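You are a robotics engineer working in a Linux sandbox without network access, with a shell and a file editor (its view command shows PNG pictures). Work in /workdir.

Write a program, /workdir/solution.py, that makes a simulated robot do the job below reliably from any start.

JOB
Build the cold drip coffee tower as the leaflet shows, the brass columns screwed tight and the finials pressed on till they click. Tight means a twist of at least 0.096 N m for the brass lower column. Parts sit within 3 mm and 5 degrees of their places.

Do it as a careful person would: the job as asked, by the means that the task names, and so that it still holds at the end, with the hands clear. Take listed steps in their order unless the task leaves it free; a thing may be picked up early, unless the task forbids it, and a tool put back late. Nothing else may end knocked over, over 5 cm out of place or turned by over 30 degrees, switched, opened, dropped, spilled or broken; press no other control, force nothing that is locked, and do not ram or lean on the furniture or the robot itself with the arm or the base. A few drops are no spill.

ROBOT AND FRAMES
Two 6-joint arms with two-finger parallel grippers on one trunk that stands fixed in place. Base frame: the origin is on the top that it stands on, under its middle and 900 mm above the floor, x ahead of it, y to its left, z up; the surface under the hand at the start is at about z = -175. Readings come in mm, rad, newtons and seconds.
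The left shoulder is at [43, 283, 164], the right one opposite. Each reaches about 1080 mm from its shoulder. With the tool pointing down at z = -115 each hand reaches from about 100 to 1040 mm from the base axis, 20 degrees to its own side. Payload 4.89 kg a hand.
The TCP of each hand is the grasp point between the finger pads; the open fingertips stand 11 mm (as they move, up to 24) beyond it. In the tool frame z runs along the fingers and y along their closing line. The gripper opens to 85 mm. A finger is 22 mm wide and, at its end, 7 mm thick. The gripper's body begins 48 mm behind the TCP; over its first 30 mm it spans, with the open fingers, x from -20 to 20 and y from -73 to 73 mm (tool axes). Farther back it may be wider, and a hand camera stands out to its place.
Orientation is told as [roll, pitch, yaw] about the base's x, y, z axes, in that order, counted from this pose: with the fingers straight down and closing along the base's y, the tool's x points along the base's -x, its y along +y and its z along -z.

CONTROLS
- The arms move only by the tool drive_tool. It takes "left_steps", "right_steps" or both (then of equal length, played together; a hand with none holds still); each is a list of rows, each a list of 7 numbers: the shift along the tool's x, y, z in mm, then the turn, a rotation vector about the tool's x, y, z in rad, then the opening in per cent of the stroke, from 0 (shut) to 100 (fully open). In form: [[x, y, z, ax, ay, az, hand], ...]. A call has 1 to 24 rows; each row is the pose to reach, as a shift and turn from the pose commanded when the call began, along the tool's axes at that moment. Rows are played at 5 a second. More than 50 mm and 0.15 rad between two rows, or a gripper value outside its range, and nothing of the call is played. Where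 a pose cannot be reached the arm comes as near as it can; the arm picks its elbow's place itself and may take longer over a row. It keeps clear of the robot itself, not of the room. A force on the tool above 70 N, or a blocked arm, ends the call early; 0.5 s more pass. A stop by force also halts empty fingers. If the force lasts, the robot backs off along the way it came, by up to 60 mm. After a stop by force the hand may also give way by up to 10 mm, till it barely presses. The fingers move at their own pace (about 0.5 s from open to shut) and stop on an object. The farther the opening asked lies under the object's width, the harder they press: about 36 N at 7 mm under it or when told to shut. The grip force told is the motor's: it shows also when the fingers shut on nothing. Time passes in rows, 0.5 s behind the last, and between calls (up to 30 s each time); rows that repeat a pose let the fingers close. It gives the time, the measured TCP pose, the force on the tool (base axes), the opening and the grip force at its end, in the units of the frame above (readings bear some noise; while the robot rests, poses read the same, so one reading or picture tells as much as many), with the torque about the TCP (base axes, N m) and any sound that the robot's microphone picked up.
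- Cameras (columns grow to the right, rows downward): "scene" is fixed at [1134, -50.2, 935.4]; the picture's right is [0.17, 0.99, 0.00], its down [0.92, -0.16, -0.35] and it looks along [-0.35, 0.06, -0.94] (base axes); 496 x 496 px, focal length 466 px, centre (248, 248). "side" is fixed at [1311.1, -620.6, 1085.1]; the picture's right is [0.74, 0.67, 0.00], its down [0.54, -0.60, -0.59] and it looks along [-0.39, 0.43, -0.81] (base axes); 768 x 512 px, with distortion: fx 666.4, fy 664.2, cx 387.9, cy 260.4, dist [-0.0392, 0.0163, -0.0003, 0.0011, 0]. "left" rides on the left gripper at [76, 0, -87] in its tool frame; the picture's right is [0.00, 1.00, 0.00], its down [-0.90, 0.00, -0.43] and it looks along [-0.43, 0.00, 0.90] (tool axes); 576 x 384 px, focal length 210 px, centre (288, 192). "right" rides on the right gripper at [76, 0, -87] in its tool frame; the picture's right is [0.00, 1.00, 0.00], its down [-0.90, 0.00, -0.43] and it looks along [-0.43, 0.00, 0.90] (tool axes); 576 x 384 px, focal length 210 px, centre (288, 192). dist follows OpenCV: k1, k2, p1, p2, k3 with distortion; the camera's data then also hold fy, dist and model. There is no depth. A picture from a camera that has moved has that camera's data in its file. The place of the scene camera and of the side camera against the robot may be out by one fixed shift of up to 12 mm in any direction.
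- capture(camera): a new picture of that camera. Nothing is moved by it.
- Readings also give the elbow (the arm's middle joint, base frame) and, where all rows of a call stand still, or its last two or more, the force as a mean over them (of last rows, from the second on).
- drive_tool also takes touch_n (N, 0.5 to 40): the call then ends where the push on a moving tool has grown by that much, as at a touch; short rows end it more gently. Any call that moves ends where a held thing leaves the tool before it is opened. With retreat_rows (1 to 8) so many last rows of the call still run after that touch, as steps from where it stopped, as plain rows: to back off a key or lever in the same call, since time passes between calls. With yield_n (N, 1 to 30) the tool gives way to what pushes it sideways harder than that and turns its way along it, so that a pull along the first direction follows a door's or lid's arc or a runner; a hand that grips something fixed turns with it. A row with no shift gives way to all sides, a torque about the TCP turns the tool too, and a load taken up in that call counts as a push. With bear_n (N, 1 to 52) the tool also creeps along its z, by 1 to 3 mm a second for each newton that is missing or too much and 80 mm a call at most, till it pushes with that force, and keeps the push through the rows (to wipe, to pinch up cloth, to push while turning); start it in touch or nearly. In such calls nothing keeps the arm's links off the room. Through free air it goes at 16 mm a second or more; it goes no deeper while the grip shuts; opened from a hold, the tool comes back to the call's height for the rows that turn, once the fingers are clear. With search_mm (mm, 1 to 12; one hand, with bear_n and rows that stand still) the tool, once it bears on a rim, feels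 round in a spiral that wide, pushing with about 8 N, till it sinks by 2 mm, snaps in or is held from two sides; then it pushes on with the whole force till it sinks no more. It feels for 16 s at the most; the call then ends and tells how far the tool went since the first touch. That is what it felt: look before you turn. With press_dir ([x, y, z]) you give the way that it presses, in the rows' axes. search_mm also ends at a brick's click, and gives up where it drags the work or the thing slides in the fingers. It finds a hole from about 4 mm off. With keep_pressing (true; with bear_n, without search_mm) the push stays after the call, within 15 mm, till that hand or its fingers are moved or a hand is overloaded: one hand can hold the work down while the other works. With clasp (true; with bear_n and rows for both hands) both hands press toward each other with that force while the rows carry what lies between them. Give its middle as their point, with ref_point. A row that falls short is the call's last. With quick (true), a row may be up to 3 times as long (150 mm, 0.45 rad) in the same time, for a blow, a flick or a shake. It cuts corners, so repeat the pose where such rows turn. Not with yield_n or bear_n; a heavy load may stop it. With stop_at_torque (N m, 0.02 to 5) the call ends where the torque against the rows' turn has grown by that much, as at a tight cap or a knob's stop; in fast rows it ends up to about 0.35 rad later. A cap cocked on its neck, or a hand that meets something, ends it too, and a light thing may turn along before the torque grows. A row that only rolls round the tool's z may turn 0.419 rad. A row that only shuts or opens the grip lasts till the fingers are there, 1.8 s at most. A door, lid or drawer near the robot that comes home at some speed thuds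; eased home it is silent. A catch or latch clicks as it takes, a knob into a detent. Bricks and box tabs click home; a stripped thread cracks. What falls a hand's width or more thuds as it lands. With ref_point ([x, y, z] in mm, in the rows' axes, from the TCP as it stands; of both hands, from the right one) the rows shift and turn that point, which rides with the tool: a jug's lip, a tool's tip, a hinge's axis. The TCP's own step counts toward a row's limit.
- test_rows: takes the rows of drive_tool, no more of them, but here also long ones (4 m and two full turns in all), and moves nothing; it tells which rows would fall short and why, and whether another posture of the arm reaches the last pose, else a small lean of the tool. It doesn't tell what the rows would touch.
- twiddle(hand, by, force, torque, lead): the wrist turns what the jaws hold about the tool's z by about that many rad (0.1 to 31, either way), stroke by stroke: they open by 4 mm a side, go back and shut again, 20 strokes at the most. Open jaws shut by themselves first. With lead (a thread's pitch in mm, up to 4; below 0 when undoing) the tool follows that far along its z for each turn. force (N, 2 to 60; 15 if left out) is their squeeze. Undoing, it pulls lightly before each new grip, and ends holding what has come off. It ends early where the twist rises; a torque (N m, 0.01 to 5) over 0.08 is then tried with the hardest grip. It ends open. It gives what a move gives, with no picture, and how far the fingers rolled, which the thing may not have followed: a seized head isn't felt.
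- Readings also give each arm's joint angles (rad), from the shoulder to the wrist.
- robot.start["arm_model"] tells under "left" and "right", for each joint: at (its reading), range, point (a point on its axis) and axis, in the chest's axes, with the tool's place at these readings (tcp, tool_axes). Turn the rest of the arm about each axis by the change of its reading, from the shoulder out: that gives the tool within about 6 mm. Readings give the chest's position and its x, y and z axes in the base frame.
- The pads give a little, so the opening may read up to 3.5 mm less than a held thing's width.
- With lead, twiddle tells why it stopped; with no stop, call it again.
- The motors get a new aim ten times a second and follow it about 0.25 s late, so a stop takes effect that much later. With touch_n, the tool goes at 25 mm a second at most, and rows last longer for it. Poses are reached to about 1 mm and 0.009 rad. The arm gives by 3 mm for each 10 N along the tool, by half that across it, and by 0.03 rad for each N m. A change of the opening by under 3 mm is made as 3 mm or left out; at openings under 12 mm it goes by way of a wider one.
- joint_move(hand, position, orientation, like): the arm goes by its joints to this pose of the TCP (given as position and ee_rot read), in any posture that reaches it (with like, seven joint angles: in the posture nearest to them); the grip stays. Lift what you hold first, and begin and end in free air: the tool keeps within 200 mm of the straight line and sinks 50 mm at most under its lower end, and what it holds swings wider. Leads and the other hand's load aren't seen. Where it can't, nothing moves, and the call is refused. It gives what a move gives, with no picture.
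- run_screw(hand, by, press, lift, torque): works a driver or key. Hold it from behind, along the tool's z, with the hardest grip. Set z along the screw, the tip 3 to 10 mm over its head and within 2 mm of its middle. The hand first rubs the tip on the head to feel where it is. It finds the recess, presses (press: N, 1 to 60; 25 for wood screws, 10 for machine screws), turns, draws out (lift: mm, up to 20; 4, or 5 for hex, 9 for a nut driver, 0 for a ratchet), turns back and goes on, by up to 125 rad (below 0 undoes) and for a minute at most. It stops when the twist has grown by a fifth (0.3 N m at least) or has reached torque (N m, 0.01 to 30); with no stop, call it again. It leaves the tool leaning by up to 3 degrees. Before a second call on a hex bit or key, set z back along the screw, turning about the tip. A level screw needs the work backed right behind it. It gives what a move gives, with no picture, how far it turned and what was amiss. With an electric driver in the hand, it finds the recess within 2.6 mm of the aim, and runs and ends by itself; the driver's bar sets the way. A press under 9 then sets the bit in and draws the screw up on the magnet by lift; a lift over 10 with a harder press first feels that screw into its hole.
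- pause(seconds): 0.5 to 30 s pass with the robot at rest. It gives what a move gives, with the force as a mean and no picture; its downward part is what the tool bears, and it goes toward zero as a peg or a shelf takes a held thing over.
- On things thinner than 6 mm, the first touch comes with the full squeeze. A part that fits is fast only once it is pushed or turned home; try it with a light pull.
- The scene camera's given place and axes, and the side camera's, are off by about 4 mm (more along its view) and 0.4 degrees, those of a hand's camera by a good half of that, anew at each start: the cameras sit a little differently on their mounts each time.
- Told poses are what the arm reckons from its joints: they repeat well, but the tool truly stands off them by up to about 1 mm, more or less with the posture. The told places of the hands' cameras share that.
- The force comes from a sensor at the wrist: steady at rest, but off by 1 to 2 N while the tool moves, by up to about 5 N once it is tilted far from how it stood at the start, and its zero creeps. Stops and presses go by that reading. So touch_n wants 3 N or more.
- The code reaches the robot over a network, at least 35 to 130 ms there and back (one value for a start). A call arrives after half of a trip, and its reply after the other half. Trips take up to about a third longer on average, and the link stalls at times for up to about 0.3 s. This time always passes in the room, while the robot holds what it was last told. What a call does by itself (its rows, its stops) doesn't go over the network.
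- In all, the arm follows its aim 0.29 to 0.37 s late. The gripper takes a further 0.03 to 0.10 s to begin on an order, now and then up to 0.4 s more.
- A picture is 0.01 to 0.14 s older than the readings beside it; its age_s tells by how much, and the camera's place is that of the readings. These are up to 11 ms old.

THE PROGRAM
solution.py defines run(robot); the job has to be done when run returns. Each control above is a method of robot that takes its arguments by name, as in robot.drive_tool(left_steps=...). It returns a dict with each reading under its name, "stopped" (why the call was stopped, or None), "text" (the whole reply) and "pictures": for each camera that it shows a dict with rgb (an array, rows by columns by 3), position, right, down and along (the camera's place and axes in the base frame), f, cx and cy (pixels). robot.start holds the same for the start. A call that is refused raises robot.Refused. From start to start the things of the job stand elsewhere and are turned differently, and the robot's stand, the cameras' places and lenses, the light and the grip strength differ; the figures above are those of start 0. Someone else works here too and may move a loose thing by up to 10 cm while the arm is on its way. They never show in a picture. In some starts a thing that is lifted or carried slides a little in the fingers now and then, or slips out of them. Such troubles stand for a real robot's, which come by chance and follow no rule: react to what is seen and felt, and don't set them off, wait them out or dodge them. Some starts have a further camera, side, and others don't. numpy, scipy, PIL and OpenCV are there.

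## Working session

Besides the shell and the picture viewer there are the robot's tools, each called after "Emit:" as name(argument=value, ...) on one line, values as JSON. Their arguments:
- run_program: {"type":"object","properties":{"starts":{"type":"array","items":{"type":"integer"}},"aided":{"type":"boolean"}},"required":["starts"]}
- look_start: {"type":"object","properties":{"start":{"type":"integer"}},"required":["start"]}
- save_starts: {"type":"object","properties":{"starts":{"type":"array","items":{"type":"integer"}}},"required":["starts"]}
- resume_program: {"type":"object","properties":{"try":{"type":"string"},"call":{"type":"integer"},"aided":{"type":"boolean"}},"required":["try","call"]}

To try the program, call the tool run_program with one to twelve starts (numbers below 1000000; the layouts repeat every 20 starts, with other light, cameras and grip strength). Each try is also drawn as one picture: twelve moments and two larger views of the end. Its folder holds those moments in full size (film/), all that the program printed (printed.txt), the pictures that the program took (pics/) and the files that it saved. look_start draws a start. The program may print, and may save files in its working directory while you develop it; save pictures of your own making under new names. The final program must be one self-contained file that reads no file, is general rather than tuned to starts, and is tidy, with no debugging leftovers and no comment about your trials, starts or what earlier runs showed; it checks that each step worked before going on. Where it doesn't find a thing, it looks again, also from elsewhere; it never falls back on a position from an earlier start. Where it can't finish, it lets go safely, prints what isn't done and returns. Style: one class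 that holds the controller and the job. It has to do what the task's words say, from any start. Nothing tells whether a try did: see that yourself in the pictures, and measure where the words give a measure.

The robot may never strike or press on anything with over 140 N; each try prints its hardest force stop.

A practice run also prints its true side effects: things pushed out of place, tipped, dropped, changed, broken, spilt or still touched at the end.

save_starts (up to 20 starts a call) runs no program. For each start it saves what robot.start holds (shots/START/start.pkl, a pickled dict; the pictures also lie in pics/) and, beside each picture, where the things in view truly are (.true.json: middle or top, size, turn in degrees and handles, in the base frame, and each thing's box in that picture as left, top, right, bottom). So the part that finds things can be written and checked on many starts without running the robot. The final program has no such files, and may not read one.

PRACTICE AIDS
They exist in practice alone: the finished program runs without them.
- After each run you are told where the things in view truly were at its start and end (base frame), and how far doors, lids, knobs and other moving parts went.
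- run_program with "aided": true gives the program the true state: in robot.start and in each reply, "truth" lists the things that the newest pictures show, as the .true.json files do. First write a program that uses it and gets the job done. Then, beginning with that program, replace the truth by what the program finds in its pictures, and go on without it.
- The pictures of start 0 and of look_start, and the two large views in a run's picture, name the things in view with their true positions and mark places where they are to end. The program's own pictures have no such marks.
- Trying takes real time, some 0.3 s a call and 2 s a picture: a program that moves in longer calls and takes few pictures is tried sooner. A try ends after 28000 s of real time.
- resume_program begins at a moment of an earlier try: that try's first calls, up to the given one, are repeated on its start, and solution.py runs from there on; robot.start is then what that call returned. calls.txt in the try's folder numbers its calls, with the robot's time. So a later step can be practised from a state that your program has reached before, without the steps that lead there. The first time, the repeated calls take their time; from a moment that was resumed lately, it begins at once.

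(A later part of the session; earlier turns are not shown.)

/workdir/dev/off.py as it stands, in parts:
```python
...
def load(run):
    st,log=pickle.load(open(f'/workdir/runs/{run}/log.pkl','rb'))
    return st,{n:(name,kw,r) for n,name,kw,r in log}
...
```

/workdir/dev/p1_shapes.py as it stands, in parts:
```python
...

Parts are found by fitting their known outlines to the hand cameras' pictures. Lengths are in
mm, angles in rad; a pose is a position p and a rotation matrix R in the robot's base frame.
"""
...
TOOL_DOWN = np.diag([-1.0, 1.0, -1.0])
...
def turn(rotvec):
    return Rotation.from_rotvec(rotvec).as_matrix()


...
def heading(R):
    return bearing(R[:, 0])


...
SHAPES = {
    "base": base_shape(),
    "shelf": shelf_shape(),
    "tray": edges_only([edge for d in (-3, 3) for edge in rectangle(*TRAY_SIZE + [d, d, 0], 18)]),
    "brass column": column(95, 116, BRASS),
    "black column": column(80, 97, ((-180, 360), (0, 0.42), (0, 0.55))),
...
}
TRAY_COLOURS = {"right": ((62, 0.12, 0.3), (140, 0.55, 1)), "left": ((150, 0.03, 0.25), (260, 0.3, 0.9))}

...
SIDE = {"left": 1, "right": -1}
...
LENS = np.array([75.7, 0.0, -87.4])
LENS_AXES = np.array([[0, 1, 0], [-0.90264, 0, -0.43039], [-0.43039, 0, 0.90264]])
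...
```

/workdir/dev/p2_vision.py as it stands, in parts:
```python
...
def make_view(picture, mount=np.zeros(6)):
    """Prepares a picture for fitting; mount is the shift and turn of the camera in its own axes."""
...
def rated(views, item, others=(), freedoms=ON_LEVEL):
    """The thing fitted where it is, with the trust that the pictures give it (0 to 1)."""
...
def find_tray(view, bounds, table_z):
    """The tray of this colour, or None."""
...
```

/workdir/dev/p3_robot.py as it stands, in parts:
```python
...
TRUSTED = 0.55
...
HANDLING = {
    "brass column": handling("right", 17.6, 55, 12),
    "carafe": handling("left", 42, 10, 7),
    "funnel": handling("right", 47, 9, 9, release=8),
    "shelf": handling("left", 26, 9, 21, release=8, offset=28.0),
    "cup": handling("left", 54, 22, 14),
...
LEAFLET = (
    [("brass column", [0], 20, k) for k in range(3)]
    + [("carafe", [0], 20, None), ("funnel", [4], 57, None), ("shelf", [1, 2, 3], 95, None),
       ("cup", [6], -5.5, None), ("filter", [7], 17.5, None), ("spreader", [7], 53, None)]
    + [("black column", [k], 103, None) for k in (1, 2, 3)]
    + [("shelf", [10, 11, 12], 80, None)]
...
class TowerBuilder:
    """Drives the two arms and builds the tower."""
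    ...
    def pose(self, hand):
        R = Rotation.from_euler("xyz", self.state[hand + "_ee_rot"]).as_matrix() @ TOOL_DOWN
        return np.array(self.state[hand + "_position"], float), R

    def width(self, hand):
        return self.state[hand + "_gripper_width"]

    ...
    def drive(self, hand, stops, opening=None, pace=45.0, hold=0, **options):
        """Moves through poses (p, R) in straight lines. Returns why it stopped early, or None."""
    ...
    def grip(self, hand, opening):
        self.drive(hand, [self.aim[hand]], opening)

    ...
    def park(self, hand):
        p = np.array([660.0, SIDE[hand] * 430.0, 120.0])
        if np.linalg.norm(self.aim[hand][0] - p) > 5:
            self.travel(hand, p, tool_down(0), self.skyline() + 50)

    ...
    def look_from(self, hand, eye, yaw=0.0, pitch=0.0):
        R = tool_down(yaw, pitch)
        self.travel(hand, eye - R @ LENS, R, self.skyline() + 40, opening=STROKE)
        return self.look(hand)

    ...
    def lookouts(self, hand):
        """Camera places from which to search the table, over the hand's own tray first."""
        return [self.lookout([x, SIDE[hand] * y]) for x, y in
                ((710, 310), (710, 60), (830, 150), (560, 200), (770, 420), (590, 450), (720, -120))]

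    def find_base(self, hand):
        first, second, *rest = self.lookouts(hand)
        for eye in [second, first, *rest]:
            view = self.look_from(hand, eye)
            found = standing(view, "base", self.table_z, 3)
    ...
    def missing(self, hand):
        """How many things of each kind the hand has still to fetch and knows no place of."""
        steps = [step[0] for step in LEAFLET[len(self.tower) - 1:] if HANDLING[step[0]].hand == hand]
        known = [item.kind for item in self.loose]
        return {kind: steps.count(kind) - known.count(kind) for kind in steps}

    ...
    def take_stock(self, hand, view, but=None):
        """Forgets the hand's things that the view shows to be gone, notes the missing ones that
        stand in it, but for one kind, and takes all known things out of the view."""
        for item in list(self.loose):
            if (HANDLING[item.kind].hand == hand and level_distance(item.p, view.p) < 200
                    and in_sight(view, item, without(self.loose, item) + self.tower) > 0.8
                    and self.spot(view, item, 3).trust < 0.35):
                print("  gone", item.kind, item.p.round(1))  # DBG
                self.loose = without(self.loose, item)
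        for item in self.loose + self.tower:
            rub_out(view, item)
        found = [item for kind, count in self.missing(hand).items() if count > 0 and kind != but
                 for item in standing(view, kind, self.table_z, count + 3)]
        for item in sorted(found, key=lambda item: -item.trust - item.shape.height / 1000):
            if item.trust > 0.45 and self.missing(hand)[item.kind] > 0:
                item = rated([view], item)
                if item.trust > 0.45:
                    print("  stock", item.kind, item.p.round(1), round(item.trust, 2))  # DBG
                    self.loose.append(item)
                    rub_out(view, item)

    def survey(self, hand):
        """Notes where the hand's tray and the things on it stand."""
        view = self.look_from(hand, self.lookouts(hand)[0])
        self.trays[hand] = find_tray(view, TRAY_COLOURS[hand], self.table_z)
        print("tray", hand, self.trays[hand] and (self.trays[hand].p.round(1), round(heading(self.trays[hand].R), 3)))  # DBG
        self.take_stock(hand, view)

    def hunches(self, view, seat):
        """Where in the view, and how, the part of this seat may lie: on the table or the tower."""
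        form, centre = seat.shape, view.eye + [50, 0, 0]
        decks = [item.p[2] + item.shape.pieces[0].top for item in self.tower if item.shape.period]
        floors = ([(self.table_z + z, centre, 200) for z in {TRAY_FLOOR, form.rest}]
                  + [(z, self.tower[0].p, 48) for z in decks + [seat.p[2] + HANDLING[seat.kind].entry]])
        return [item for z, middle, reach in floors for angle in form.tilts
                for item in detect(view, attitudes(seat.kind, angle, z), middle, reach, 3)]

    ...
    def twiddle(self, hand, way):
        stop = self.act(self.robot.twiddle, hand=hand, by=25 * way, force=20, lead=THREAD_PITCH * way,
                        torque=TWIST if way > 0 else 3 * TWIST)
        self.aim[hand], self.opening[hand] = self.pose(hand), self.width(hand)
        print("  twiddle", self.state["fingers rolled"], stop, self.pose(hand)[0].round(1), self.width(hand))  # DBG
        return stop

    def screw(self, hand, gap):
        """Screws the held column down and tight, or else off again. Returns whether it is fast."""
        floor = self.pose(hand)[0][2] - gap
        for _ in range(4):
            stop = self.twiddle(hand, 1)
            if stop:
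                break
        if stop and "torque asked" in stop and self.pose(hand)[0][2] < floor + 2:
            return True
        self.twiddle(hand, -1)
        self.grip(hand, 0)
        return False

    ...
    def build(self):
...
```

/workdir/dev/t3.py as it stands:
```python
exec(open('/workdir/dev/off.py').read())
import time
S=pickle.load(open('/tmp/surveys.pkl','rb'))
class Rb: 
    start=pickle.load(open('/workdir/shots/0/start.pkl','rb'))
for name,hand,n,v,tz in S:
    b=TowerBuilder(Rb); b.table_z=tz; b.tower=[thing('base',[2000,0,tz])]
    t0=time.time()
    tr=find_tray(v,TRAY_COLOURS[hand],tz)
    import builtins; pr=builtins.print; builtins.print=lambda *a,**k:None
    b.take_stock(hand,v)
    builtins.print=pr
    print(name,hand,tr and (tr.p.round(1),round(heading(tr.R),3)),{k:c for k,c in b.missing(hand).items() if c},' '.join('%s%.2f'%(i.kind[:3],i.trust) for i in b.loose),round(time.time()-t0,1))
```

```bash
cd /workdir && python3 - <<'E'
s=open('dev/p1_shapes.py').read()
s=s.replace('''TRAY_COLOURS = {"right": ((62, 0.12, 0.3), (140, 0.55, 1)), "left": ((150, 0.03, 0.25), (260, 0.3, 0.9))}''','''TRAY_COLOURS = {"right": ((62, 140), (0.12, 0.55), (0.3, 1)),
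                "left": ((150, 260), (0.03, 0.3), (0.25, 0.9))}''')
open('dev/p1_shapes.py','w').write(s)
E
sed -i "s/' '.join('%s%.2f'%(i.kind\[:3\],i.trust) for i in b.loose)/' '.join('%s%.2f'%(i.kind[:3],i.trust)+(str(i.p[:2].round().astype(int)) if i.shape.clear else '') for i in b.loose)/" dev/t3.py; python3 dev/t3.py
```

```text
010_start3 right (array([ 717.2, -336.3, -173.9]), np.float64(0.0)) {} bra0.91 bla0.91 bra0.89 bla0.88 bra0.82 fun0.92 spr0.87 fil0.84 fin0.84 bla0.75 lid0.81 fin0.80 fin0.78 3.7
010_start3 left (array([ 741. ,  253.9, -173.9]), np.float64(-0.088)) {} car0.94[650 346] she0.95 she0.92 cup0.84[725 339] cha0.83[779 164] val0.81 6.7
010_start5 right (array([ 718.3, -343.5, -174.3]), np.float64(0.032)) {} bra0.92 bra0.88 bla0.89 bla0.89 fun0.95 bra0.86 bla0.82 spr0.88 fin0.85 fin0.82 fin0.82 lid0.80 fil0.77 3.3
010_start5 left (array([ 708.2,  242.4, -174.3]), np.float64(-0.092)) {} she0.96 she0.95 cup0.87[690 331] car0.87[616 337] cha0.86[744 155] val0.88 6.0
010_start5 right (array([ 717.5, -338.7, -174.3]), np.float64(0.032)) {'brass column': 1, 'funnel': 1, 'filter': 1, 'spreader': 1, 'black column': 2} bla0.90 fin0.83 lid0.81 fin0.80 fin0.80 bra0.69 bra0.45 3.5
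010_start6 right (array([ 718.5, -336.5, -174.8]), np.float64(0.004)) {} bra0.92 bla0.89 bra0.86 bla0.87 bra0.85 fun0.87 bla0.78 spr0.82 fin0.82 lid0.80 fin0.82 fil0.78 fin0.76 3.2
010_start6 left (array([ 716.1,  265. , -174.8]), np.float64(0.0)) {} she0.94 she0.90 car0.80[618 346] cha0.76[762 176] val0.75 cup0.74[693 346] 6.2
010_start7 right (array([ 716.8, -339.9, -174.7]), np.float64(0.0)) {} bra0.91 bla0.92 bra0.88 fun0.96 bla0.87 bra0.85 bla0.86 spr0.88 fil0.85 fin0.81 lid0.81 fin0.80 fin0.80 3.1
010_start7 left (array([ 734.3,  256.6, -174.7]), np.float64(0.004)) {} car0.91[633 343] she0.96 cha0.87[778 173] cup0.88[707 343] she0.93 val0.85 6.7
010_start8 right (array([ 718.2, -390.9, -174. ]), np.float64(0.04)) {} bra0.93 bla0.94 bra0.90 bla0.89 bla0.89 bra0.85 fun0.94 spr0.86 fin0.84 fin0.84 lid0.81 fil0.79 fin0.75 2.9
010_start8 left (array([ 722.6,  207.1, -174. ]), np.float64(0.04)) {} car0.91[621 286] she0.95 cha0.85[772 123] she0.90 cup0.81[696 289] val0.82 6.0
010_start8 right (array([ 717.7, -391.4, -174. ]), np.float64(0.04)) {'brass column': 3, 'funnel': 1, 'filter': 1, 'spreader': 1, 'black column': 3} fin0.84 lid0.82 fin0.50 fin0.45 2.6
010_start8 right (array([ 717.5, -391.3, -174. ]), np.float64(0.04)) {'brass column': 2, 'funnel': 1, 'filter': 1, 'spreader': 1, 'black column': 3, 'finial': 1} lid0.81 bra0.48 fin0.51 fin0.51 2.8
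010_start9 right (array([ 715.4, -389.4, -175. ]), np.float64(-0.004)) {'finial': 1} bra0.92 bla0.91 bra0.88 bla0.89 bla0.85 bra0.81 fun0.91 spr0.84 fin0.85 fil0.81 lid0.78 fin0.78 3.7
010_start9 left (array([ 740.4,  203. , -175. ]), np.float64(0.092)) {} she0.93 she0.88 cha0.81[795 118] car0.79[635 275] cup0.72[710 281] val0.68 6.3
010_start9 right (array([ 714.7, -386.5, -175. ]), np.float64(0.0)) {'brass column': 3, 'funnel': 1, 'filter': 1, 'black column': 3, 'finial': 2} lid0.80 fin0.80 spr0.49 3.3
010_start10 right (array([ 718.1, -336.1, -173.3]), np.float64(0.0)) {} bra0.92 bra0.88 bla0.88 bla0.85 bra0.82 fil0.81 fun0.83 fin0.83 spr0.82 lid0.80 fin0.78 fin0.77 bla0.68 3.5
010_start10 left (array([ 728.8,  243.7, -173.3]), np.float64(0.052)) {} she0.96 car0.91[623 324] she0.94 cup0.88[698 328] val0.89 cha0.86[777 162] 6.5
010_start11 right (array([ 715.5, -388.4, -174.7]), np.float64(0.0)) {} bra0.91 bla0.91 bra0.89 bra0.88 bla0.88 bla0.88 fun0.95 fin0.86 spr0.85 lid0.83 fil0.79 fin0.79 fin0.77 3.3
010_start11 left (array([ 713.5,  192.9, -174.7]), np.float64(-0.064)) {} she0.97 car0.90[617 280] cha0.87[751 101] she0.92 cup0.87[692 276] val0.85 6.2
010_start12 right (array([ 718.1, -336.9, -174.3]), np.float64(0.0)) {} bra0.93 bra0.87 bla0.86 fun0.93 bla0.85 bra0.80 spr0.89 bla0.78 fil0.83 fin0.84 fin0.82 lid0.79 fin0.82 3.1
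010_start12 left (array([ 709.5,  235.1, -174.3]), np.float64(-0.176)) {} she0.94 val0.88 she0.91 cha0.84[739 143] car0.84[627 335] cup0.78[701 322] 6.1
010_start14 right (array([ 715.5, -286.8, -174. ]), np.float64(0.0)) {} bla0.88 bla0.85 fun0.92 bra0.81 fil0.89 bra0.78 spr0.87 bla0.76 fin0.83 fin0.82 bra0.73 fin0.78 lid0.75 3.7
010_start14 left (array([ 736.2,  296.7, -174. ]), np.float64(-0.08)) {} she0.96 she0.95 car0.89[645 392] cha0.87[776 211] cup0.81[720 385] val0.87 6.6
```

```bash
cd /workdir && python3 - <<'E'
s=open('dev/p3_robot.py').read()
s=s.replace('''                ((710, 310), (710, 60), (830, 150), (560, 200), (770, 420), (590, 450), (720, -120))]

    def find_base(self, hand):
        first, second, *rest = self.lookouts(hand)
        for eye in [second, first, *rest]:
''','''                ((710, 310), (770, 420), (640, 440), (710, 60), (830, 150), (560, 200), (720, -120))]

    def find_base(self, hand):
        for eye in np.roll(self.lookouts(hand), -3, axis=0):
''')
s=s.replace('''            if item.trust > 0.45 and self.missing(hand)[item.kind] > 0:
                item = rated([view], item)
                if item.trust > 0.45:
''','''            if item.trust > TRUSTED and self.missing(hand)[item.kind] > 0:
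                item = rated([view], item)
                if item.trust > TRUSTED:
''')
a=s.index('    def survey(self, hand):'); b=s.index('    def hunches(')
s=s[:a]+'''    def survey(self, hand):
        """Notes where the hand's tray and the things on it stand."""
        for eye in self.lookouts(hand)[:3]:
            view = self.look_from(hand, eye)
            self.trays[hand] = self.trays.get(hand) or find_tray(view, TRAY_COLOURS[hand], self.table_z)
            print("tray", hand, self.trays[hand] and (self.trays[hand].p.round(1), round(heading(self.trays[hand].R), 3)))  # DBG
            self.take_stock(hand, view)
            if self.trays[hand] and not any(self.missing(hand).values()):
                break

'''+s[b:]
open('dev/p3_robot.py','w').write(s)
E
cat > dev/devfoot.py <<'E'


# ================================================================ development harness
import pickle as _pk, time as _tm, traceback as _tb, sys as _sys, builtins as _bi
_LAY = [[743.9,201.4],[543.9,238.3],[638.1,109.2],[712.3,306.0],[570.1,258.8],[598.6,258.7],[735.5,331.7],[634.8,295.3],[602.5,160.7],[698.2,244.8],[682.3,189.2],[625.9,204.0],[647.8,171.2],[596.1,252.8],[646.7,365.3],[714.2,261.2],[596.8,189.2],[597.0,277.1],[628.7,211.8],[574.4,243.5]]
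_dbg = None
def print(*a, **k):
    _bi.print(*a, file=_dbg); _dbg.flush()
    if str(a[0]).startswith(('Stopped', 'The tower', 'A finial', '!!')): _bi.print(*a)
class _Proxy:
    def __init__(s, r):
        s._r = r; s.start = r.start; s.Refused = r.Refused; s.n = _N0; s.log = []; s.drop = None; s.b = None
    def raw(s, name, **kw):
        r = getattr(s._r, name)(**kw); s.n += 1
        s.log.append((s.n, name, kw, r))
        extra = [l for l in r['text'].split('\n') if not l.startswith(('left', 'right', 'chest', 't:', 'fingers rolled', 'strokes')) and name != 'capture' and 'changed by as much' not in l]
        if extra: print('      #%d' % s.n, name, [e[:130] for e in extra])
        if name == 'capture':
            print('      pic #%d' % s.n)
            b = s.b; lite = lambda t: (t.kind, t.p, t.R)
            r['_known'] = dict(tower=[lite(t) for t in b.tower], loose=[lite(t) for t in b.loose], held=b.held and lite(b.held), mount=dict(b.mount), table_z=b.table_z)
        return r
    def __getattr__(s, name):
        def call(**kw):
            if name == 'drive_tool' and s.drop is not None:
                key = [k for k in kw if k.endswith('_steps')][0]; rows = kw[key]; k = int(s.drop * (len(rows) - 1)); s.drop = None
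                wide = min(100, (s.b.width(key[:-6]) + 10) / .85)
                rows = rows[:k] + [r[:6] + [wide] for r in (rows[k:] + rows[-1:])[:2]]
                s.raw(name, **{key: rows[:24]})
                r = dict(s.raw(name, **{key: [[0] * 7]})); r['stopped'] = 'harness drop'
                print('!! dropped at', r[key[:-6] + '_position'], 'call', s.n)
                return r
            return s.raw(name, **kw)
        return call
def run(robot):
    global _dbg
    _dbg = open('debug.txt', 'w')
    px = _Proxy(robot); b = px.b = TowerBuilder(px); t0 = _tm.time(); c0 = _tm.process_time()
    lay = int(np.argmin(np.linalg.norm(np.array(_LAY) - robot.start['left_position'][:2], axis=1)))
    scen = dict(_SCEN.get(lay if not _RESUME else 'resume', {})); print('!! layout', lay, scen)
    keep = ('aim', 'opening', 'mount', 'table_z', 'trays', 'loose', 'tower', 'held', 'mislaid', 'felt', 'sounds')
    old = {k: getattr(b, k) for k in ('fit', 'attempt', 'carry', 'confirm', 'screw', 'calibrate', 'survey', 'park')}
    def fit(step):
        print('--- step', len(b.tower), step[0], 'call', px.n, 't', b.state['t'], 'real %.0f cpu %.0f' % (_tm.time() - t0, _tm.process_time() - c0))
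        if len(b.tower) > scen.get('stop', 99): raise RuntimeError('dev stop')
        b.tries = 0
        old['fit'](step)
        if b.tries > 1: print('!! step', len(b.tower) - 1, step[0], 'took', b.tries, 'attempts')
    def attempt(hand, step):
        b.tries += 1
        _pk.dump({k: vars(b)[k] for k in keep}, open('state%d.pkl' % px.n, 'wb'))
        print(' -- attempt', b.tries, 'call', px.n)
        return old['attempt'](hand, step)
    def carry(hand, step):
        if isinstance(scen.get(len(b.tower)), float): px.drop = scen.pop(len(b.tower))
        return old['carry'](hand, step)
    def confirm(hand, seat):
        k = len(b.tower); ok = old['confirm'](hand, seat)
        if scen.get(k) == 'unconfirm' and ok:
            scen.pop(k); b.tower.pop(); return False
        return ok
    def screw(hand, gap):
        k = len(b.tower); ok = old['screw'](hand, gap)
        if scen.get(k) == 'torque':
            b.grip(hand, 0); r = px.raw('pause', seconds=1); print('!! torque0', r[hand + '_ft_torque'], r[hand + '_ee_rot'])
            sign = -1
            for i in range(12):
                p, R = b.aim[hand]; b.drive(hand, [(p, R @ turn([0, 0, sign * 0.012]))], hold=2)
                print('!! torque', i, b.state[hand + '_ft_torque'], b.state[hand + '_ee_rot'])
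        if scen.get(k) == 'unscrew':
            scen.pop(k); b.twiddle(hand, -1); b.grip(hand, 0); return False
        return ok
    b.fit, b.attempt, b.carry, b.confirm, b.screw = fit, attempt, carry, confirm, screw
    try:
        if _RESUME:
            vars(b).update(_pk.load(open(_RESUME, 'rb')))
            for t in b.loose + b.tower: t.shape = SHAPES[t.kind]
            step = LEAFLET[len(b.tower) - 1]; b.tries = 0
            if not any(b.attempt(HANDLING[step[0]].hand, step) for _ in range(8)): raise RuntimeError('resume failed')
            for step in LEAFLET[len(b.tower) - 1:]: b.fit(step)
            for h in SIDE: b.park(h)
        else:
            b.build()
    except Exception:
        print('!!', _tb.format_exc())
    print('!! end call', px.n, 'sim %.0f real %.0f cpu %.0f' % (b.state['t'], _tm.time() - t0, _tm.process_time() - c0))
    _pk.dump((robot.start, px.log), open('log.pkl', 'wb'))
E
cat > dev/mk.sh <<'E'
#!/bin/bash
# mk.sh [final | dev | resume RUN CALL]   (scenarios in scen.txt)
cd /workdir/dev
cat p1_shapes.py p2_vision.py p3_robot.py > ../solution.py
case "$1" in
 final) sed -i '/# DBG$/d' ../solution.py;;
 dev) printf "\n_N0 = 0\n_RESUME = None\n" >> ../solution.py; cat scen.txt devfoot.py >> ../solution.py;;
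 resume) printf "\n_N0 = $3\n_RESUME = '/workdir/runs/$2/state$3.pkl'\n" >> ../solution.py; cat scen.txt devfoot.py >> ../solution.py;;
esac
python3 -c "import ast;ast.parse(open('../solution.py').read())"
E
cat > dev/scen.txt <<'E'
_SCEN = {4: {1: 0.6, 'stop': 2}, 13: {1: 'torque', 2: 'unscrew', 'stop': 2}, 15: {1: 0.9, 'stop': 1}, 16: {1: 0.3, 'stop': 1}}
E
dev/mk.sh dev; python3 -m pyflakes solution.py 2>&1 | head; cat > dev/mock.py <<'E'
"""crash test: a fake robot that follows rows and shows the nearest logged picture"""
import sys,os,pickle,numpy as np
run_=sys.argv[1]
os.makedirs('/tmp/mock',exist_ok=True); os.chdir('/tmp/mock')
exec(open('/workdir/solution.py').read())
st,log=pickle.load(open(f'/workdir/runs/{run_}/log.pkl','rb'))
class Fake:
    class Refused(Exception): pass
    def __init__(s):
        s.start=st; s.S={k:v for k,v in st.items() if k not in('pictures','truth','arm_model')}; s.last=0
        s.P={h:(np.array(st[h+'_position']),TOOL_DOWN.copy()) for h in SIDE}
    def rep(s,**e):
        for h in SIDE:
            s.S[h+'_position']=s.P[h][0].tolist(); s.S[h+'_ee_rot']=Rotation.from_matrix(s.P[h][1]@TOOL_DOWN).as_euler('xyz').tolist()
        return {**s.S,'stopped':None,'text':'t:',**e}
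    def drive_tool(s,**kw):
        for h in SIDE:
            if h+'_steps' in kw:
                r=np.array(kw[h+'_steps'][-1]); p,R=s.P[h]; s.P[h]=(p+R@r[:3],R@turn(r[3:6]))
                w=r[6]*.85
                if w==0: w=s.S[h+'_gripper_width']-(15 if s.shut!=h else 0); s.shut=h
                else: s.shut=None
                s.S[h+'_gripper_width']=w
        return s.rep(heard='click')
    shut=None
    def twiddle(s,**kw): return s.rep(**{'stopped':'torque asked','fingers rolled':18})
    def pause(s,**kw): return s.rep()
    def capture(s,camera):
        eye=s.P[camera][0]+s.P[camera][1]@LENS
        c=[(np.linalg.norm(np.array(r['pictures'][camera]['position'])-eye)+30*np.linalg.norm(np.array(r['pictures'][camera]['right'])-s.P[camera][1][:,1])+0.5*abs(n-s.last),n,r) for n,name,kw,r in log if name=='capture' and kw['camera']==camera]
        _,s.last,r=min(c,key=lambda t:t[0])
        v=make_view(r['pictures'][camera]); R=v.told_axes.T@LENS_AXES; s.P[camera]=(v.told_eye-R@LENS,R)
        return r
SEATED=99
run(Fake())
E
timeout 400 python3 dev/mock.py 010_start3; head -70 /tmp/mock/debug.txt | cut -c1-220
```

```text
python3.13: No module named pyflakes
!! layout 3 {}
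Stopped: the brass column could not be brought to its place. Not fitted: brass column, brass column, brass column, carafe, funnel, shelf, cup, filter, spreader, black column, black column, black column, shelf, finial, finial, finial, chamber, valve, lid
!! end call 440 sim 0 real 141 cpu 141
!! layout 3 {}
      pic #3
      pic #5
      pic #7
      pic #9
      pic #11
right calibrated [-1.5702e+00 -6.3260e-01 -5.0610e+00  1.4000e-03  1.5000e-03 -7.0000e-04] [ 659.5  -75.3 -173.9] 0.92
      pic #13
tray right (array([ 717.2, -336.3, -173.9]), np.float64(0.0))
  stock brass column [ 605.1 -424.3 -169.9] 0.91
  stock brass column [ 605.5 -254.5 -169.9] 0.89
  stock black column [ 675.3 -254.5 -169.9] 0.91
  stock black column [ 675.  -424.5 -169.9] 0.88
  stock brass column [ 605.3 -339.4 -169.9] 0.82
  stock funnel [ 750.2 -429.8 -169.9] 0.92
  stock spreader [ 820.3 -339.8 -169.9] 0.87
  stock finial [ 684.  -375.5 -169.9] 0.84
  stock filter [ 820.3 -424.9 -169.9] 0.84
  stock black column [ 675.2 -339.6 -169.9] 0.75
  stock lid [ 819.9 -254.9 -169.9] 0.81
  stock finial [ 750.4 -250.  -169.9] 0.8
  stock finial [ 762.3 -288.  -169.9] 0.77
      pic #16
      pic #18
      pic #20
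      pic #22
      pic #24
left calibrated [-4.2991e+00  1.7799e+00 -8.1610e-01  3.2000e-03 -3.1000e-03  5.0000e-04] [ 659.1  -75.4 -174.8] 0.9
      pic #26
tray left (array([ 740.9,  253.9, -173.9]), np.float64(-0.088))
  stock carafe [ 650.   346.2 -169.9] 0.94
  stock shelf [ 667.4  204.8 -157.9] 0.94
  stock shelf [ 820.8  300.8 -157.9] 0.93
  stock chamber [ 778.7  164.5 -169.9] 0.83
  stock cup [ 724.6  339.4 -169.9] 0.85
  stock valve [ 850.8  158.5 -169.9] 0.83
--- step 1 brass column call 26 t 0.0 real 16 cpu 16
 -- attempt 1 call 27
      pic #29
take brass column [ 605.1 -254.5 -169.9] 0.81 yaw 0.0 lean 0 room 10.0 cost 0.0 None
  width 17.6 None
      pic #33
  held [-0.5  0.4 85.1] was [-0.6  0.  85.1] tilt [-0. -0.  0.] 0.78 
carry brass column yaw 0.0 room 12.0
      pic #36
  held [-0.5  0.4 84.8] was [-0.5  0.4 85.1] tilt [-0.  -0.2 -0. ] 0.88 
  tower [ 0.4 -0.1  0. ] 0.004 0.86
  part base [ 659.5  -75.4 -173.9] [ 0. -0.] -2.878 0.86
  touch None [-0. -0. -8.] [0.0, 0.0, 0.0]
  twiddle 18 torque asked [601.1 -91.5 -76.7] 17.6
      pic #45
  tower [0.  0.1 0. ] -0.004 0.48
  part brass column [ 602.4  -90.6 -153.9] [0.8 0.1] -0.004 0.42
 -- attempt 2 call 45
      pic #47
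  hunches [([602.0, -91.0, -96.0], 0, 0.79), ([602.0, -91.0, -96.0], 0, 0.79), ([603.0, -92.0, -84.0], 0, 0.73), ([601.0, -90.0, -112.0], 0, 0.65), ([843.0, -98.0, -112.0], 0, 0.46)]
      pic #49
      pic #51
      pic #53
      pic #55
      pic #57
  examined brass column [601.4 -91.1 -96.6] tilt 0.0 az -155 bottom -154.6 trust 0.57 5 views
      pic #59
take brass column [ 602.6  -90.6 -154.6] 0.37 yaw 0.0 lean 0 room 10.0 cost 0.0 None
  width 17.6 None
      pic #63
  held [1.043e+02 1.000e-01 9.010e+01] was [104.   -0.   90.1] tilt [-0.  0.  0.] 0.12 
  twiddle 18 torque asked [650.1 -73.8 -25.9] 17.6
  twiddle 18 torque asked [650.1 -73.8 -25.9] 17.6
aside [ 528.8 -105.3  -45.2] yaw 0.0 lean 28 part tilt 0.1 room 10.0 cost 0.3
```

Emit:
run_program(starts=[104,113,115,116], aided=true)

```text
start 104: the program ran to its end; ended at 867 s after 395 calls; force stops 0; side effects: none; picture: runs/011_start104/film.png
truly, at the start (base frame, mm): coffee tower base middle [730.0, -69.0, -159.0], turned 106.0 degrees; small coffee carafe middle [622.0, 329.0, -138.0], turned 91.0 degrees; carafe funnel middle [752.0, -451.0, -161.0], turned 75.0 degrees; black upper column middle [675.0, -425.0, -122.0], turned 90.0 degrees; black upper column middle [675.0, -340.0, -122.0], turned 90.0 degrees; black upper column middle [675.0, -255.0, -122.0], turned 90.0 degrees; walnut tower shelf middle [639.0, 189.0, -155.0], turned 91.0 degrees; walnut tower shelf middle [783.0, 301.0, -155.0], turned 91.0 degrees; amber grounds cup middle [697.0, 330.0, -141.0], turned 91.0 degrees; white filter disc middle [820.0, -425.0, -155.0], turned 90.0 degrees; steel drip spreader middle [820.0, -340.0, -159.0], turned 90.0 degrees; blue water chamber middle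 [770.0, 161.0, -136.0], turned 91.0 degrees; red drip valve middle [843.0, 162.0, -149.0], turned 91.0 degrees; walnut chamber lid middle [820.0, -255.0, -158.0], turned 90.0 degrees; brass lower column middle [605.0, -425.0, -113.0], turned 90.0 degrees; brass lower column middle [605.0, -340.0, -113.0], turned 90.0 degrees
truly, at the end (base frame, mm): coffee tower base middle [730.0, -69.0, -159.0], turned 106.0 degrees; small coffee carafe middle [729.0, -69.0, -122.0], turned 111.0 degrees; carafe funnel middle [730.0, -70.0, -88.0], turned 84.0 degrees; black upper column middle [745.0, -12.0, -3.0], turned 80.0 degrees; black upper column middle [773.0, -112.0, -3.0], turned 85.0 degrees; black upper column middle [672.0, -86.0, -3.0], turned 90.0 degrees; walnut tower shelf middle [716.0, -74.0, -56.0], turned 106.0 degrees; walnut tower shelf middle [715.0, -73.0, 32.0], turned 105.0 degrees; amber grounds cup middle [730.0, -70.0, -36.0], turned 91.0 degrees; white filter disc middle [730.0, -71.0, -32.0], turned 90.0 degrees; steel drip spreader middle [730.0, -70.0, -1.0], turned 89.0 degrees; blue water chamber middle [731.0, -69.0, 57.0], turned 91.0 degrees; red drip valve middle [731.0, -69.0, 62.0], turned 91.0 degrees; walnut chamber lid middle [731.0, -70.0, 99.0], turned 90.0 degrees; brass lower column middle [745.0, -11.0, -97.0], turned 95.0 degrees; brass lower column middle [773.0, -111.0, -97.0], turned 96.0 degrees
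!! layout 9 {}
The tower is built.
!! end call 395 sim 867 real 1206 cpu 33

start 113: the program ran to its end; ended at 927 s after 415 calls; force stops 0; side effects: none; picture: runs/011_start113/film.png
truly, at the start (base frame, mm): coffee tower base middle [768.0, -15.0, -159.0], turned -166.0 degrees; small coffee carafe middle [636.0, 390.0, -138.0], turned 85.0 degrees; carafe funnel middle [750.0, -380.0, -161.0], turned 90.0 degrees; black upper column middle [675.0, -375.0, -122.0], turned 90.0 degrees; black upper column middle [675.0, -290.0, -122.0], turned 90.0 degrees; black upper column middle [675.0, -205.0, -122.0], turned 90.0 degrees; walnut tower shelf middle [639.0, 249.0, -155.0], turned 85.0 degrees; walnut tower shelf middle [792.0, 346.0, -155.0], turned 85.0 degrees; amber grounds cup middle [710.0, 384.0, -141.0], turned 85.0 degrees; white filter disc middle [820.0, -375.0, -155.0], turned 90.0 degrees; steel drip spreader middle [820.0, -290.0, -159.0], turned 90.0 degrees; blue water chamber middle [766.0, 208.0, -136.0], turned 85.0 degrees; red drip valve middle [839.0, 202.0, -149.0], turned 85.0 degrees; walnut chamber lid middle [820.0, -205.0, -158.0], turned 90.0 degrees; brass lower column middle [605.0, -375.0, -113.0], turned 90.0 degrees; brass lower column middle [605.0, -290.0, -113.0], turned 90.0 degrees
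truly, at the end (base frame, mm): coffee tower base middle [768.0, -15.0, -159.0], turned -165.0 degrees; small coffee carafe middle [767.0, -15.0, -122.0], turned 71.0 degrees; carafe funnel middle [767.0, -15.0, -88.0], turned 135.0 degrees; black upper column middle [710.0, 0.0, -3.0], turned 102.0 degrees; black upper column middle [811.0, 27.0, -3.0], turned 96.0 degrees; black upper column middle [783.0, -73.0, -3.0], turned 105.0 degrees; walnut tower shelf middle [753.0, -11.0, -56.0], turned 75.0 degrees; walnut tower shelf middle [753.0, -11.0, 32.0], turned 74.0 degrees; amber grounds cup middle [768.0, -16.0, -36.0], turned 86.0 degrees; white filter disc middle [767.0, -16.0, -32.0], turned 90.0 degrees; steel drip spreader middle [768.0, -16.0, -1.0], turned 90.0 degrees; blue water chamber middle [768.0, -16.0, 57.0], turned 86.0 degrees; red drip valve middle [767.0, -16.0, 62.0], turned 84.0 degrees; walnut chamber lid middle [768.0, -16.0, 99.0], turned 90.0 degrees; brass lower column middle [710.0, 1.0, -97.0], turned 97.0 degrees; brass lower column middle [811.0, 27.0, -97.0], turned 97.0 degrees
!! layout 3 {}
!! step 17 chamber took 2 attempts
The tower is built.
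!! end call 415 sim 927 real 1369 cpu 116

start 115: the program ran to its end; ended at 390 s after 78 calls; force stops 0; side effects: none; picture: runs/011_start115/film.png
truly, at the start (base frame, mm): coffee tower base middle [700.0, -113.0, -159.0], turned 71.0 degrees; small coffee carafe middle [632.0, 272.0, -138.0], turned 90.0 degrees; carafe funnel middle [750.0, -480.0, -161.0], turned 90.0 degrees; black upper column middle [675.0, -475.0, -122.0], turned 90.0 degrees; black upper column middle [675.0, -390.0, -122.0], turned 90.0 degrees; black upper column middle [675.0, -305.0, -122.0], turned 90.0 degrees; walnut tower shelf middle [646.0, 132.0, -155.0], turned 90.0 degrees; walnut tower shelf middle [792.0, 241.0, -155.0], turned 90.0 degrees; amber grounds cup middle [707.0, 272.0, -141.0], turned 90.0 degrees; white filter disc middle [820.0, -475.0, -155.0], turned 90.0 degrees; steel drip spreader middle [820.0, -390.0, -159.0], turned 90.0 degrees; blue water chamber middle [776.0, 101.0, -136.0], turned 90.0 degrees; red drip valve middle [849.0, 101.0, -149.0], turned 90.0 degrees; walnut chamber lid middle [820.0, -305.0, -158.0], turned 90.0 degrees; brass lower column middle [605.0, -475.0, -113.0], turned 90.0 degrees; brass lower column middle [605.0, -390.0, -113.0], turned 90.0 degrees
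truly, at the end (base frame, mm): coffee tower base middle [494.0, -205.0, -159.0], turned -33.0 degrees; small coffee carafe middle [632.0, 272.0, -138.0], turned 90.0 degrees; carafe funnel middle [750.0, -480.0, -161.0], turned 90.0 degrees; black upper column middle [675.0, -475.0, -122.0], turned 90.0 degrees; black upper column middle [675.0, -390.0, -122.0], turned 90.0 degrees; black upper column middle [675.0, -305.0, -122.0], turned 90.0 degrees; walnut tower shelf middle [646.0, 132.0, -155.0], turned 90.0 degrees; walnut tower shelf middle [792.0, 241.0, -155.0], turned 90.0 degrees; amber grounds cup middle [707.0, 272.0, -141.0], turned 90.0 degrees; white filter disc middle [820.0, -475.0, -155.0], turned 90.0 degrees; steel drip spreader middle [820.0, -390.0, -159.0], turned 90.0 degrees; blue water chamber middle [776.0, 101.0, -136.0], turned 90.0 degrees; red drip valve middle [849.0, 101.0, -149.0], turned 90.0 degrees; walnut chamber lid middle [820.0, -305.0, -158.0], turned 90.0 degrees; brass lower column middle [605.0, -475.0, -113.0], turned 90.0 degrees; brass lower column middle [434.0, -202.0, -95.0], turned 78.0 degrees
!! layout 8 {}
Stopped: the tower is not to be seen. Not fitted: brass column, brass column, carafe, funnel, shelf, cup, filter, spreader, black column, black column, black column, shelf, finial, finial, finial, chamber, valve, lid
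!! end call 78 sim 390 real 492 cpu 41

start 116: the program ran to its end; ended at 754 s after 312 calls; force stops 0; side effects: none; picture: runs/011_start116/film.png
truly, at the start (base frame, mm): coffee tower base middle [669.0, -132.0, -159.0], turned -167.0 degrees; small coffee carafe middle [613.0, 295.0, -138.0], turned 87.0 degrees; carafe funnel middle [750.0, -505.0, -161.0], turned 62.0 degrees; black upper column middle [675.0, -475.0, -122.0], turned 90.0 degrees; black upper column middle [675.0, -390.0, -122.0], turned 90.0 degrees; black upper column middle [675.0, -305.0, -122.0], turned 90.0 degrees; walnut tower shelf middle [620.0, 154.0, -155.0], turned 87.0 degrees; walnut tower shelf middle [771.0, 256.0, -155.0], turned 87.0 degrees; amber grounds cup middle [688.0, 291.0, -141.0], turned 87.0 degrees; white filter disc middle [820.0, -475.0, -155.0], turned 90.0 degrees; steel drip spreader middle [820.0, -390.0, -159.0], turned 90.0 degrees; blue water chamber middle [749.0, 117.0, -136.0], turned 87.0 degrees; red drip valve middle [822.0, 114.0, -149.0], turned 87.0 degrees; walnut chamber lid middle [820.0, -305.0, -158.0], turned 90.0 degrees; brass lower column middle [605.0, -475.0, -113.0], turned 90.0 degrees; brass lower column middle [605.0, -390.0, -113.0], turned 90.0 degrees
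truly, at the end (base frame, mm): coffee tower base middle [669.0, -132.0, -159.0], turned -167.0 degrees; small coffee carafe middle [613.0, 295.0, -138.0], turned 87.0 degrees; carafe funnel middle [750.0, -505.0, -161.0], turned 62.0 degrees; black upper column middle [675.0, -475.0, -122.0], turned 90.0 degrees; black upper column middle [675.0, -390.0, -122.0], turned 90.0 degrees; black upper column middle [675.0, -305.0, -122.0], turned 90.0 degrees; walnut tower shelf middle [620.0, 154.0, -155.0], turned 87.0 degrees; walnut tower shelf middle [771.0, 256.0, -155.0], turned 87.0 degrees; amber grounds cup middle [688.0, 291.0, -141.0], turned 87.0 degrees; white filter disc middle [820.0, -475.0, -155.0], turned 90.0 degrees; steel drip spreader middle [820.0, -390.0, -159.0], turned 90.0 degrees; blue water chamber middle [749.0, 117.0, -136.0], turned 87.0 degrees; red drip valve middle [822.0, 114.0, -149.0], turned 87.0 degrees; walnut chamber lid middle [820.0, -305.0, -158.0], turned 90.0 degrees; brass lower column middle [465.0, -120.0, -166.0], turned 169.0 degrees; brass lower column middle [713.0, -92.0, -97.0], turned 97.0 degrees
!! layout 9 {}
Stopped: the brass column could not be brought to its place. Not fitted: brass column, carafe, funnel, shelf, cup, filter, spreader, black column, black column, black column, shelf, finial, finial, finial, chamber, valve, lid
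!! end call 312 sim 754 real 863 cpu 95
```

```bash
cd /workdir && grep -v '^      pic\|stock' runs/011_start115/debug.txt | cut -c1-230
```

```text
!! layout 8 {}
right calibrated [ 1.6462e+00  9.8060e-01  2.7447e+00 -3.5000e-03 -2.0000e-04  1.9000e-03] [ 700.2 -113.8 -173.8] 0.89
tray right (array([ 717. , -387.3, -173.8]), np.float64(0.0))
left calibrated [ 0.147  -0.7694 -1.2959  0.0035  0.0026 -0.0036] [ 700.  -113.2 -175.1] 0.91
tray left (array([ 730.2,  188.1, -173.8]), np.float64(-0.004))
--- step 1 brass column call 26 t 52.5 real 74 cpu 19
 -- attempt 1 call 27
take brass column [ 604.9 -305.5 -169.8] 0.79 yaw 0.0 lean 0 room 10.0 cost 0.0 None
  width 18.1 None
  held [ 0.1 -0.  85.1] was [ 0.  -0.  85.1] tilt [0. 0. 0.] 0.81 
carry brass column yaw 0.0 room 12.0
  held [ 0.3 -0.  84.8] was [ 0.1 -0.  85.1] tilt [ 0.  -0.1  0. ] 0.89 
  tower [ 0.5 -0.8  0. ] -0.004 0.8
  part base [ 700.6 -114.  -173.8] [-0. -0.] 2.8 0.79
  touch stopped in row 10 (right hand): the forc [-0.5  0.7  2.8] [-0.7, 0.5, 0.8]
  twiddle 17.977 None [643.7 -93.1 -69.2] 27.8
      #42 twiddle ['stopped: the twist at the wrist rose to the torque asked for']
  twiddle 0.663 the twist at the wrist rose to the torque asked for [643.5 -93.1 -69.5] 27.8
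  tower [-0.4  0.4  0. ] 0.001 0.91
  part brass column [ 643.5  -93.6 -153.8] [-0.1 -0.1] 0.001 0.94
--- step 2 brass column call 46 t 169.6 real 202 cpu 19
 -- attempt 1 call 46
take brass column [ 604.9 -390.6 -169.8] 0.84 yaw 0.0 lean 0 room 10.0 cost 0.0 None
  width 18.1 None
  held [ 0.3 -0.2 84.9] was [ 0.3 -0.  84.9] tilt [ 0.  0. -0.] 0.83 
carry brass column yaw 0.0 room 12.0
  held [ 1.300e+00 -1.000e-01  1.013e+02] was [ 0.3 -0.2 84.9] tilt [ 0.  -1.3  0. ] 0.59 far
  tower [-0.1 -0.2  0. ] -0.002 0.87
  part base [ 700.  -113.7 -173.8] [0. 0.] 2.796 0.9
  touch stopped in row 7 (right hand): the force [-0.2 -0.   6.5] [-0.6, 0.5, 0.8]
  twiddle 18.151 None [ 712.2 -172.3  -48.5] 27.8
      #61 twiddle ['stopped: the twist at the wrist rose to the torque asked for']
  twiddle 0.314 the twist at the wrist rose to the torque asked for [ 712.1 -172.7  -48.9] 27.8
  twiddle -15.184 None [ 711.5 -172.9  -46.2] 27.8
carry brass column yaw 0.0 room 12.0
  held [  2.3   0.3 102.9] was [ 1.300e+00 -1.000e-01  1.013e+02] tilt [0.  0.9 0. ] 0.5 
  tower [-4.9  4.5  0. ] 0.084 0.19
  tower moved [ 753.3 -194.6 -173.8] -0.48 0.38
  held [  2.1  -0.3 101.8] was [ 1.300e+00 -1.000e-01  1.013e+02] tilt [-0.   0.9  0. ] 0.41 
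  tower [ 5.9 -7.1  0. ] 0.067 0.31
  tower moved [ 780.  -207.3 -173.8] 0.24 0.48
  held [  3.7  -0.4 103.2] was [ 1.300e+00 -1.000e-01  1.013e+02] tilt [0.  2.4 0. ] 0.55 
  tower [ 4.3 -5.5  0. ] -0.023 0.29
  tower moved [ 802.5 -216.  -173.8] 0.18 0.39
Stopped: the tower is not to be seen. Not fitted: brass column, brass column, carafe, funnel, shelf, cup, filter, spreader, black column, black column, black column, shelf, finial, finial, finial, chamber, valve, lid
aside [ 483.4 -203.8  -72.5] yaw 0.0 lean 1 part tilt 0.3 room 10.0 cost 0.7
  down [ 0.1 -0.1 71.2] 17.8
!! end call 78 sim 390 real 492 cpu 41
```

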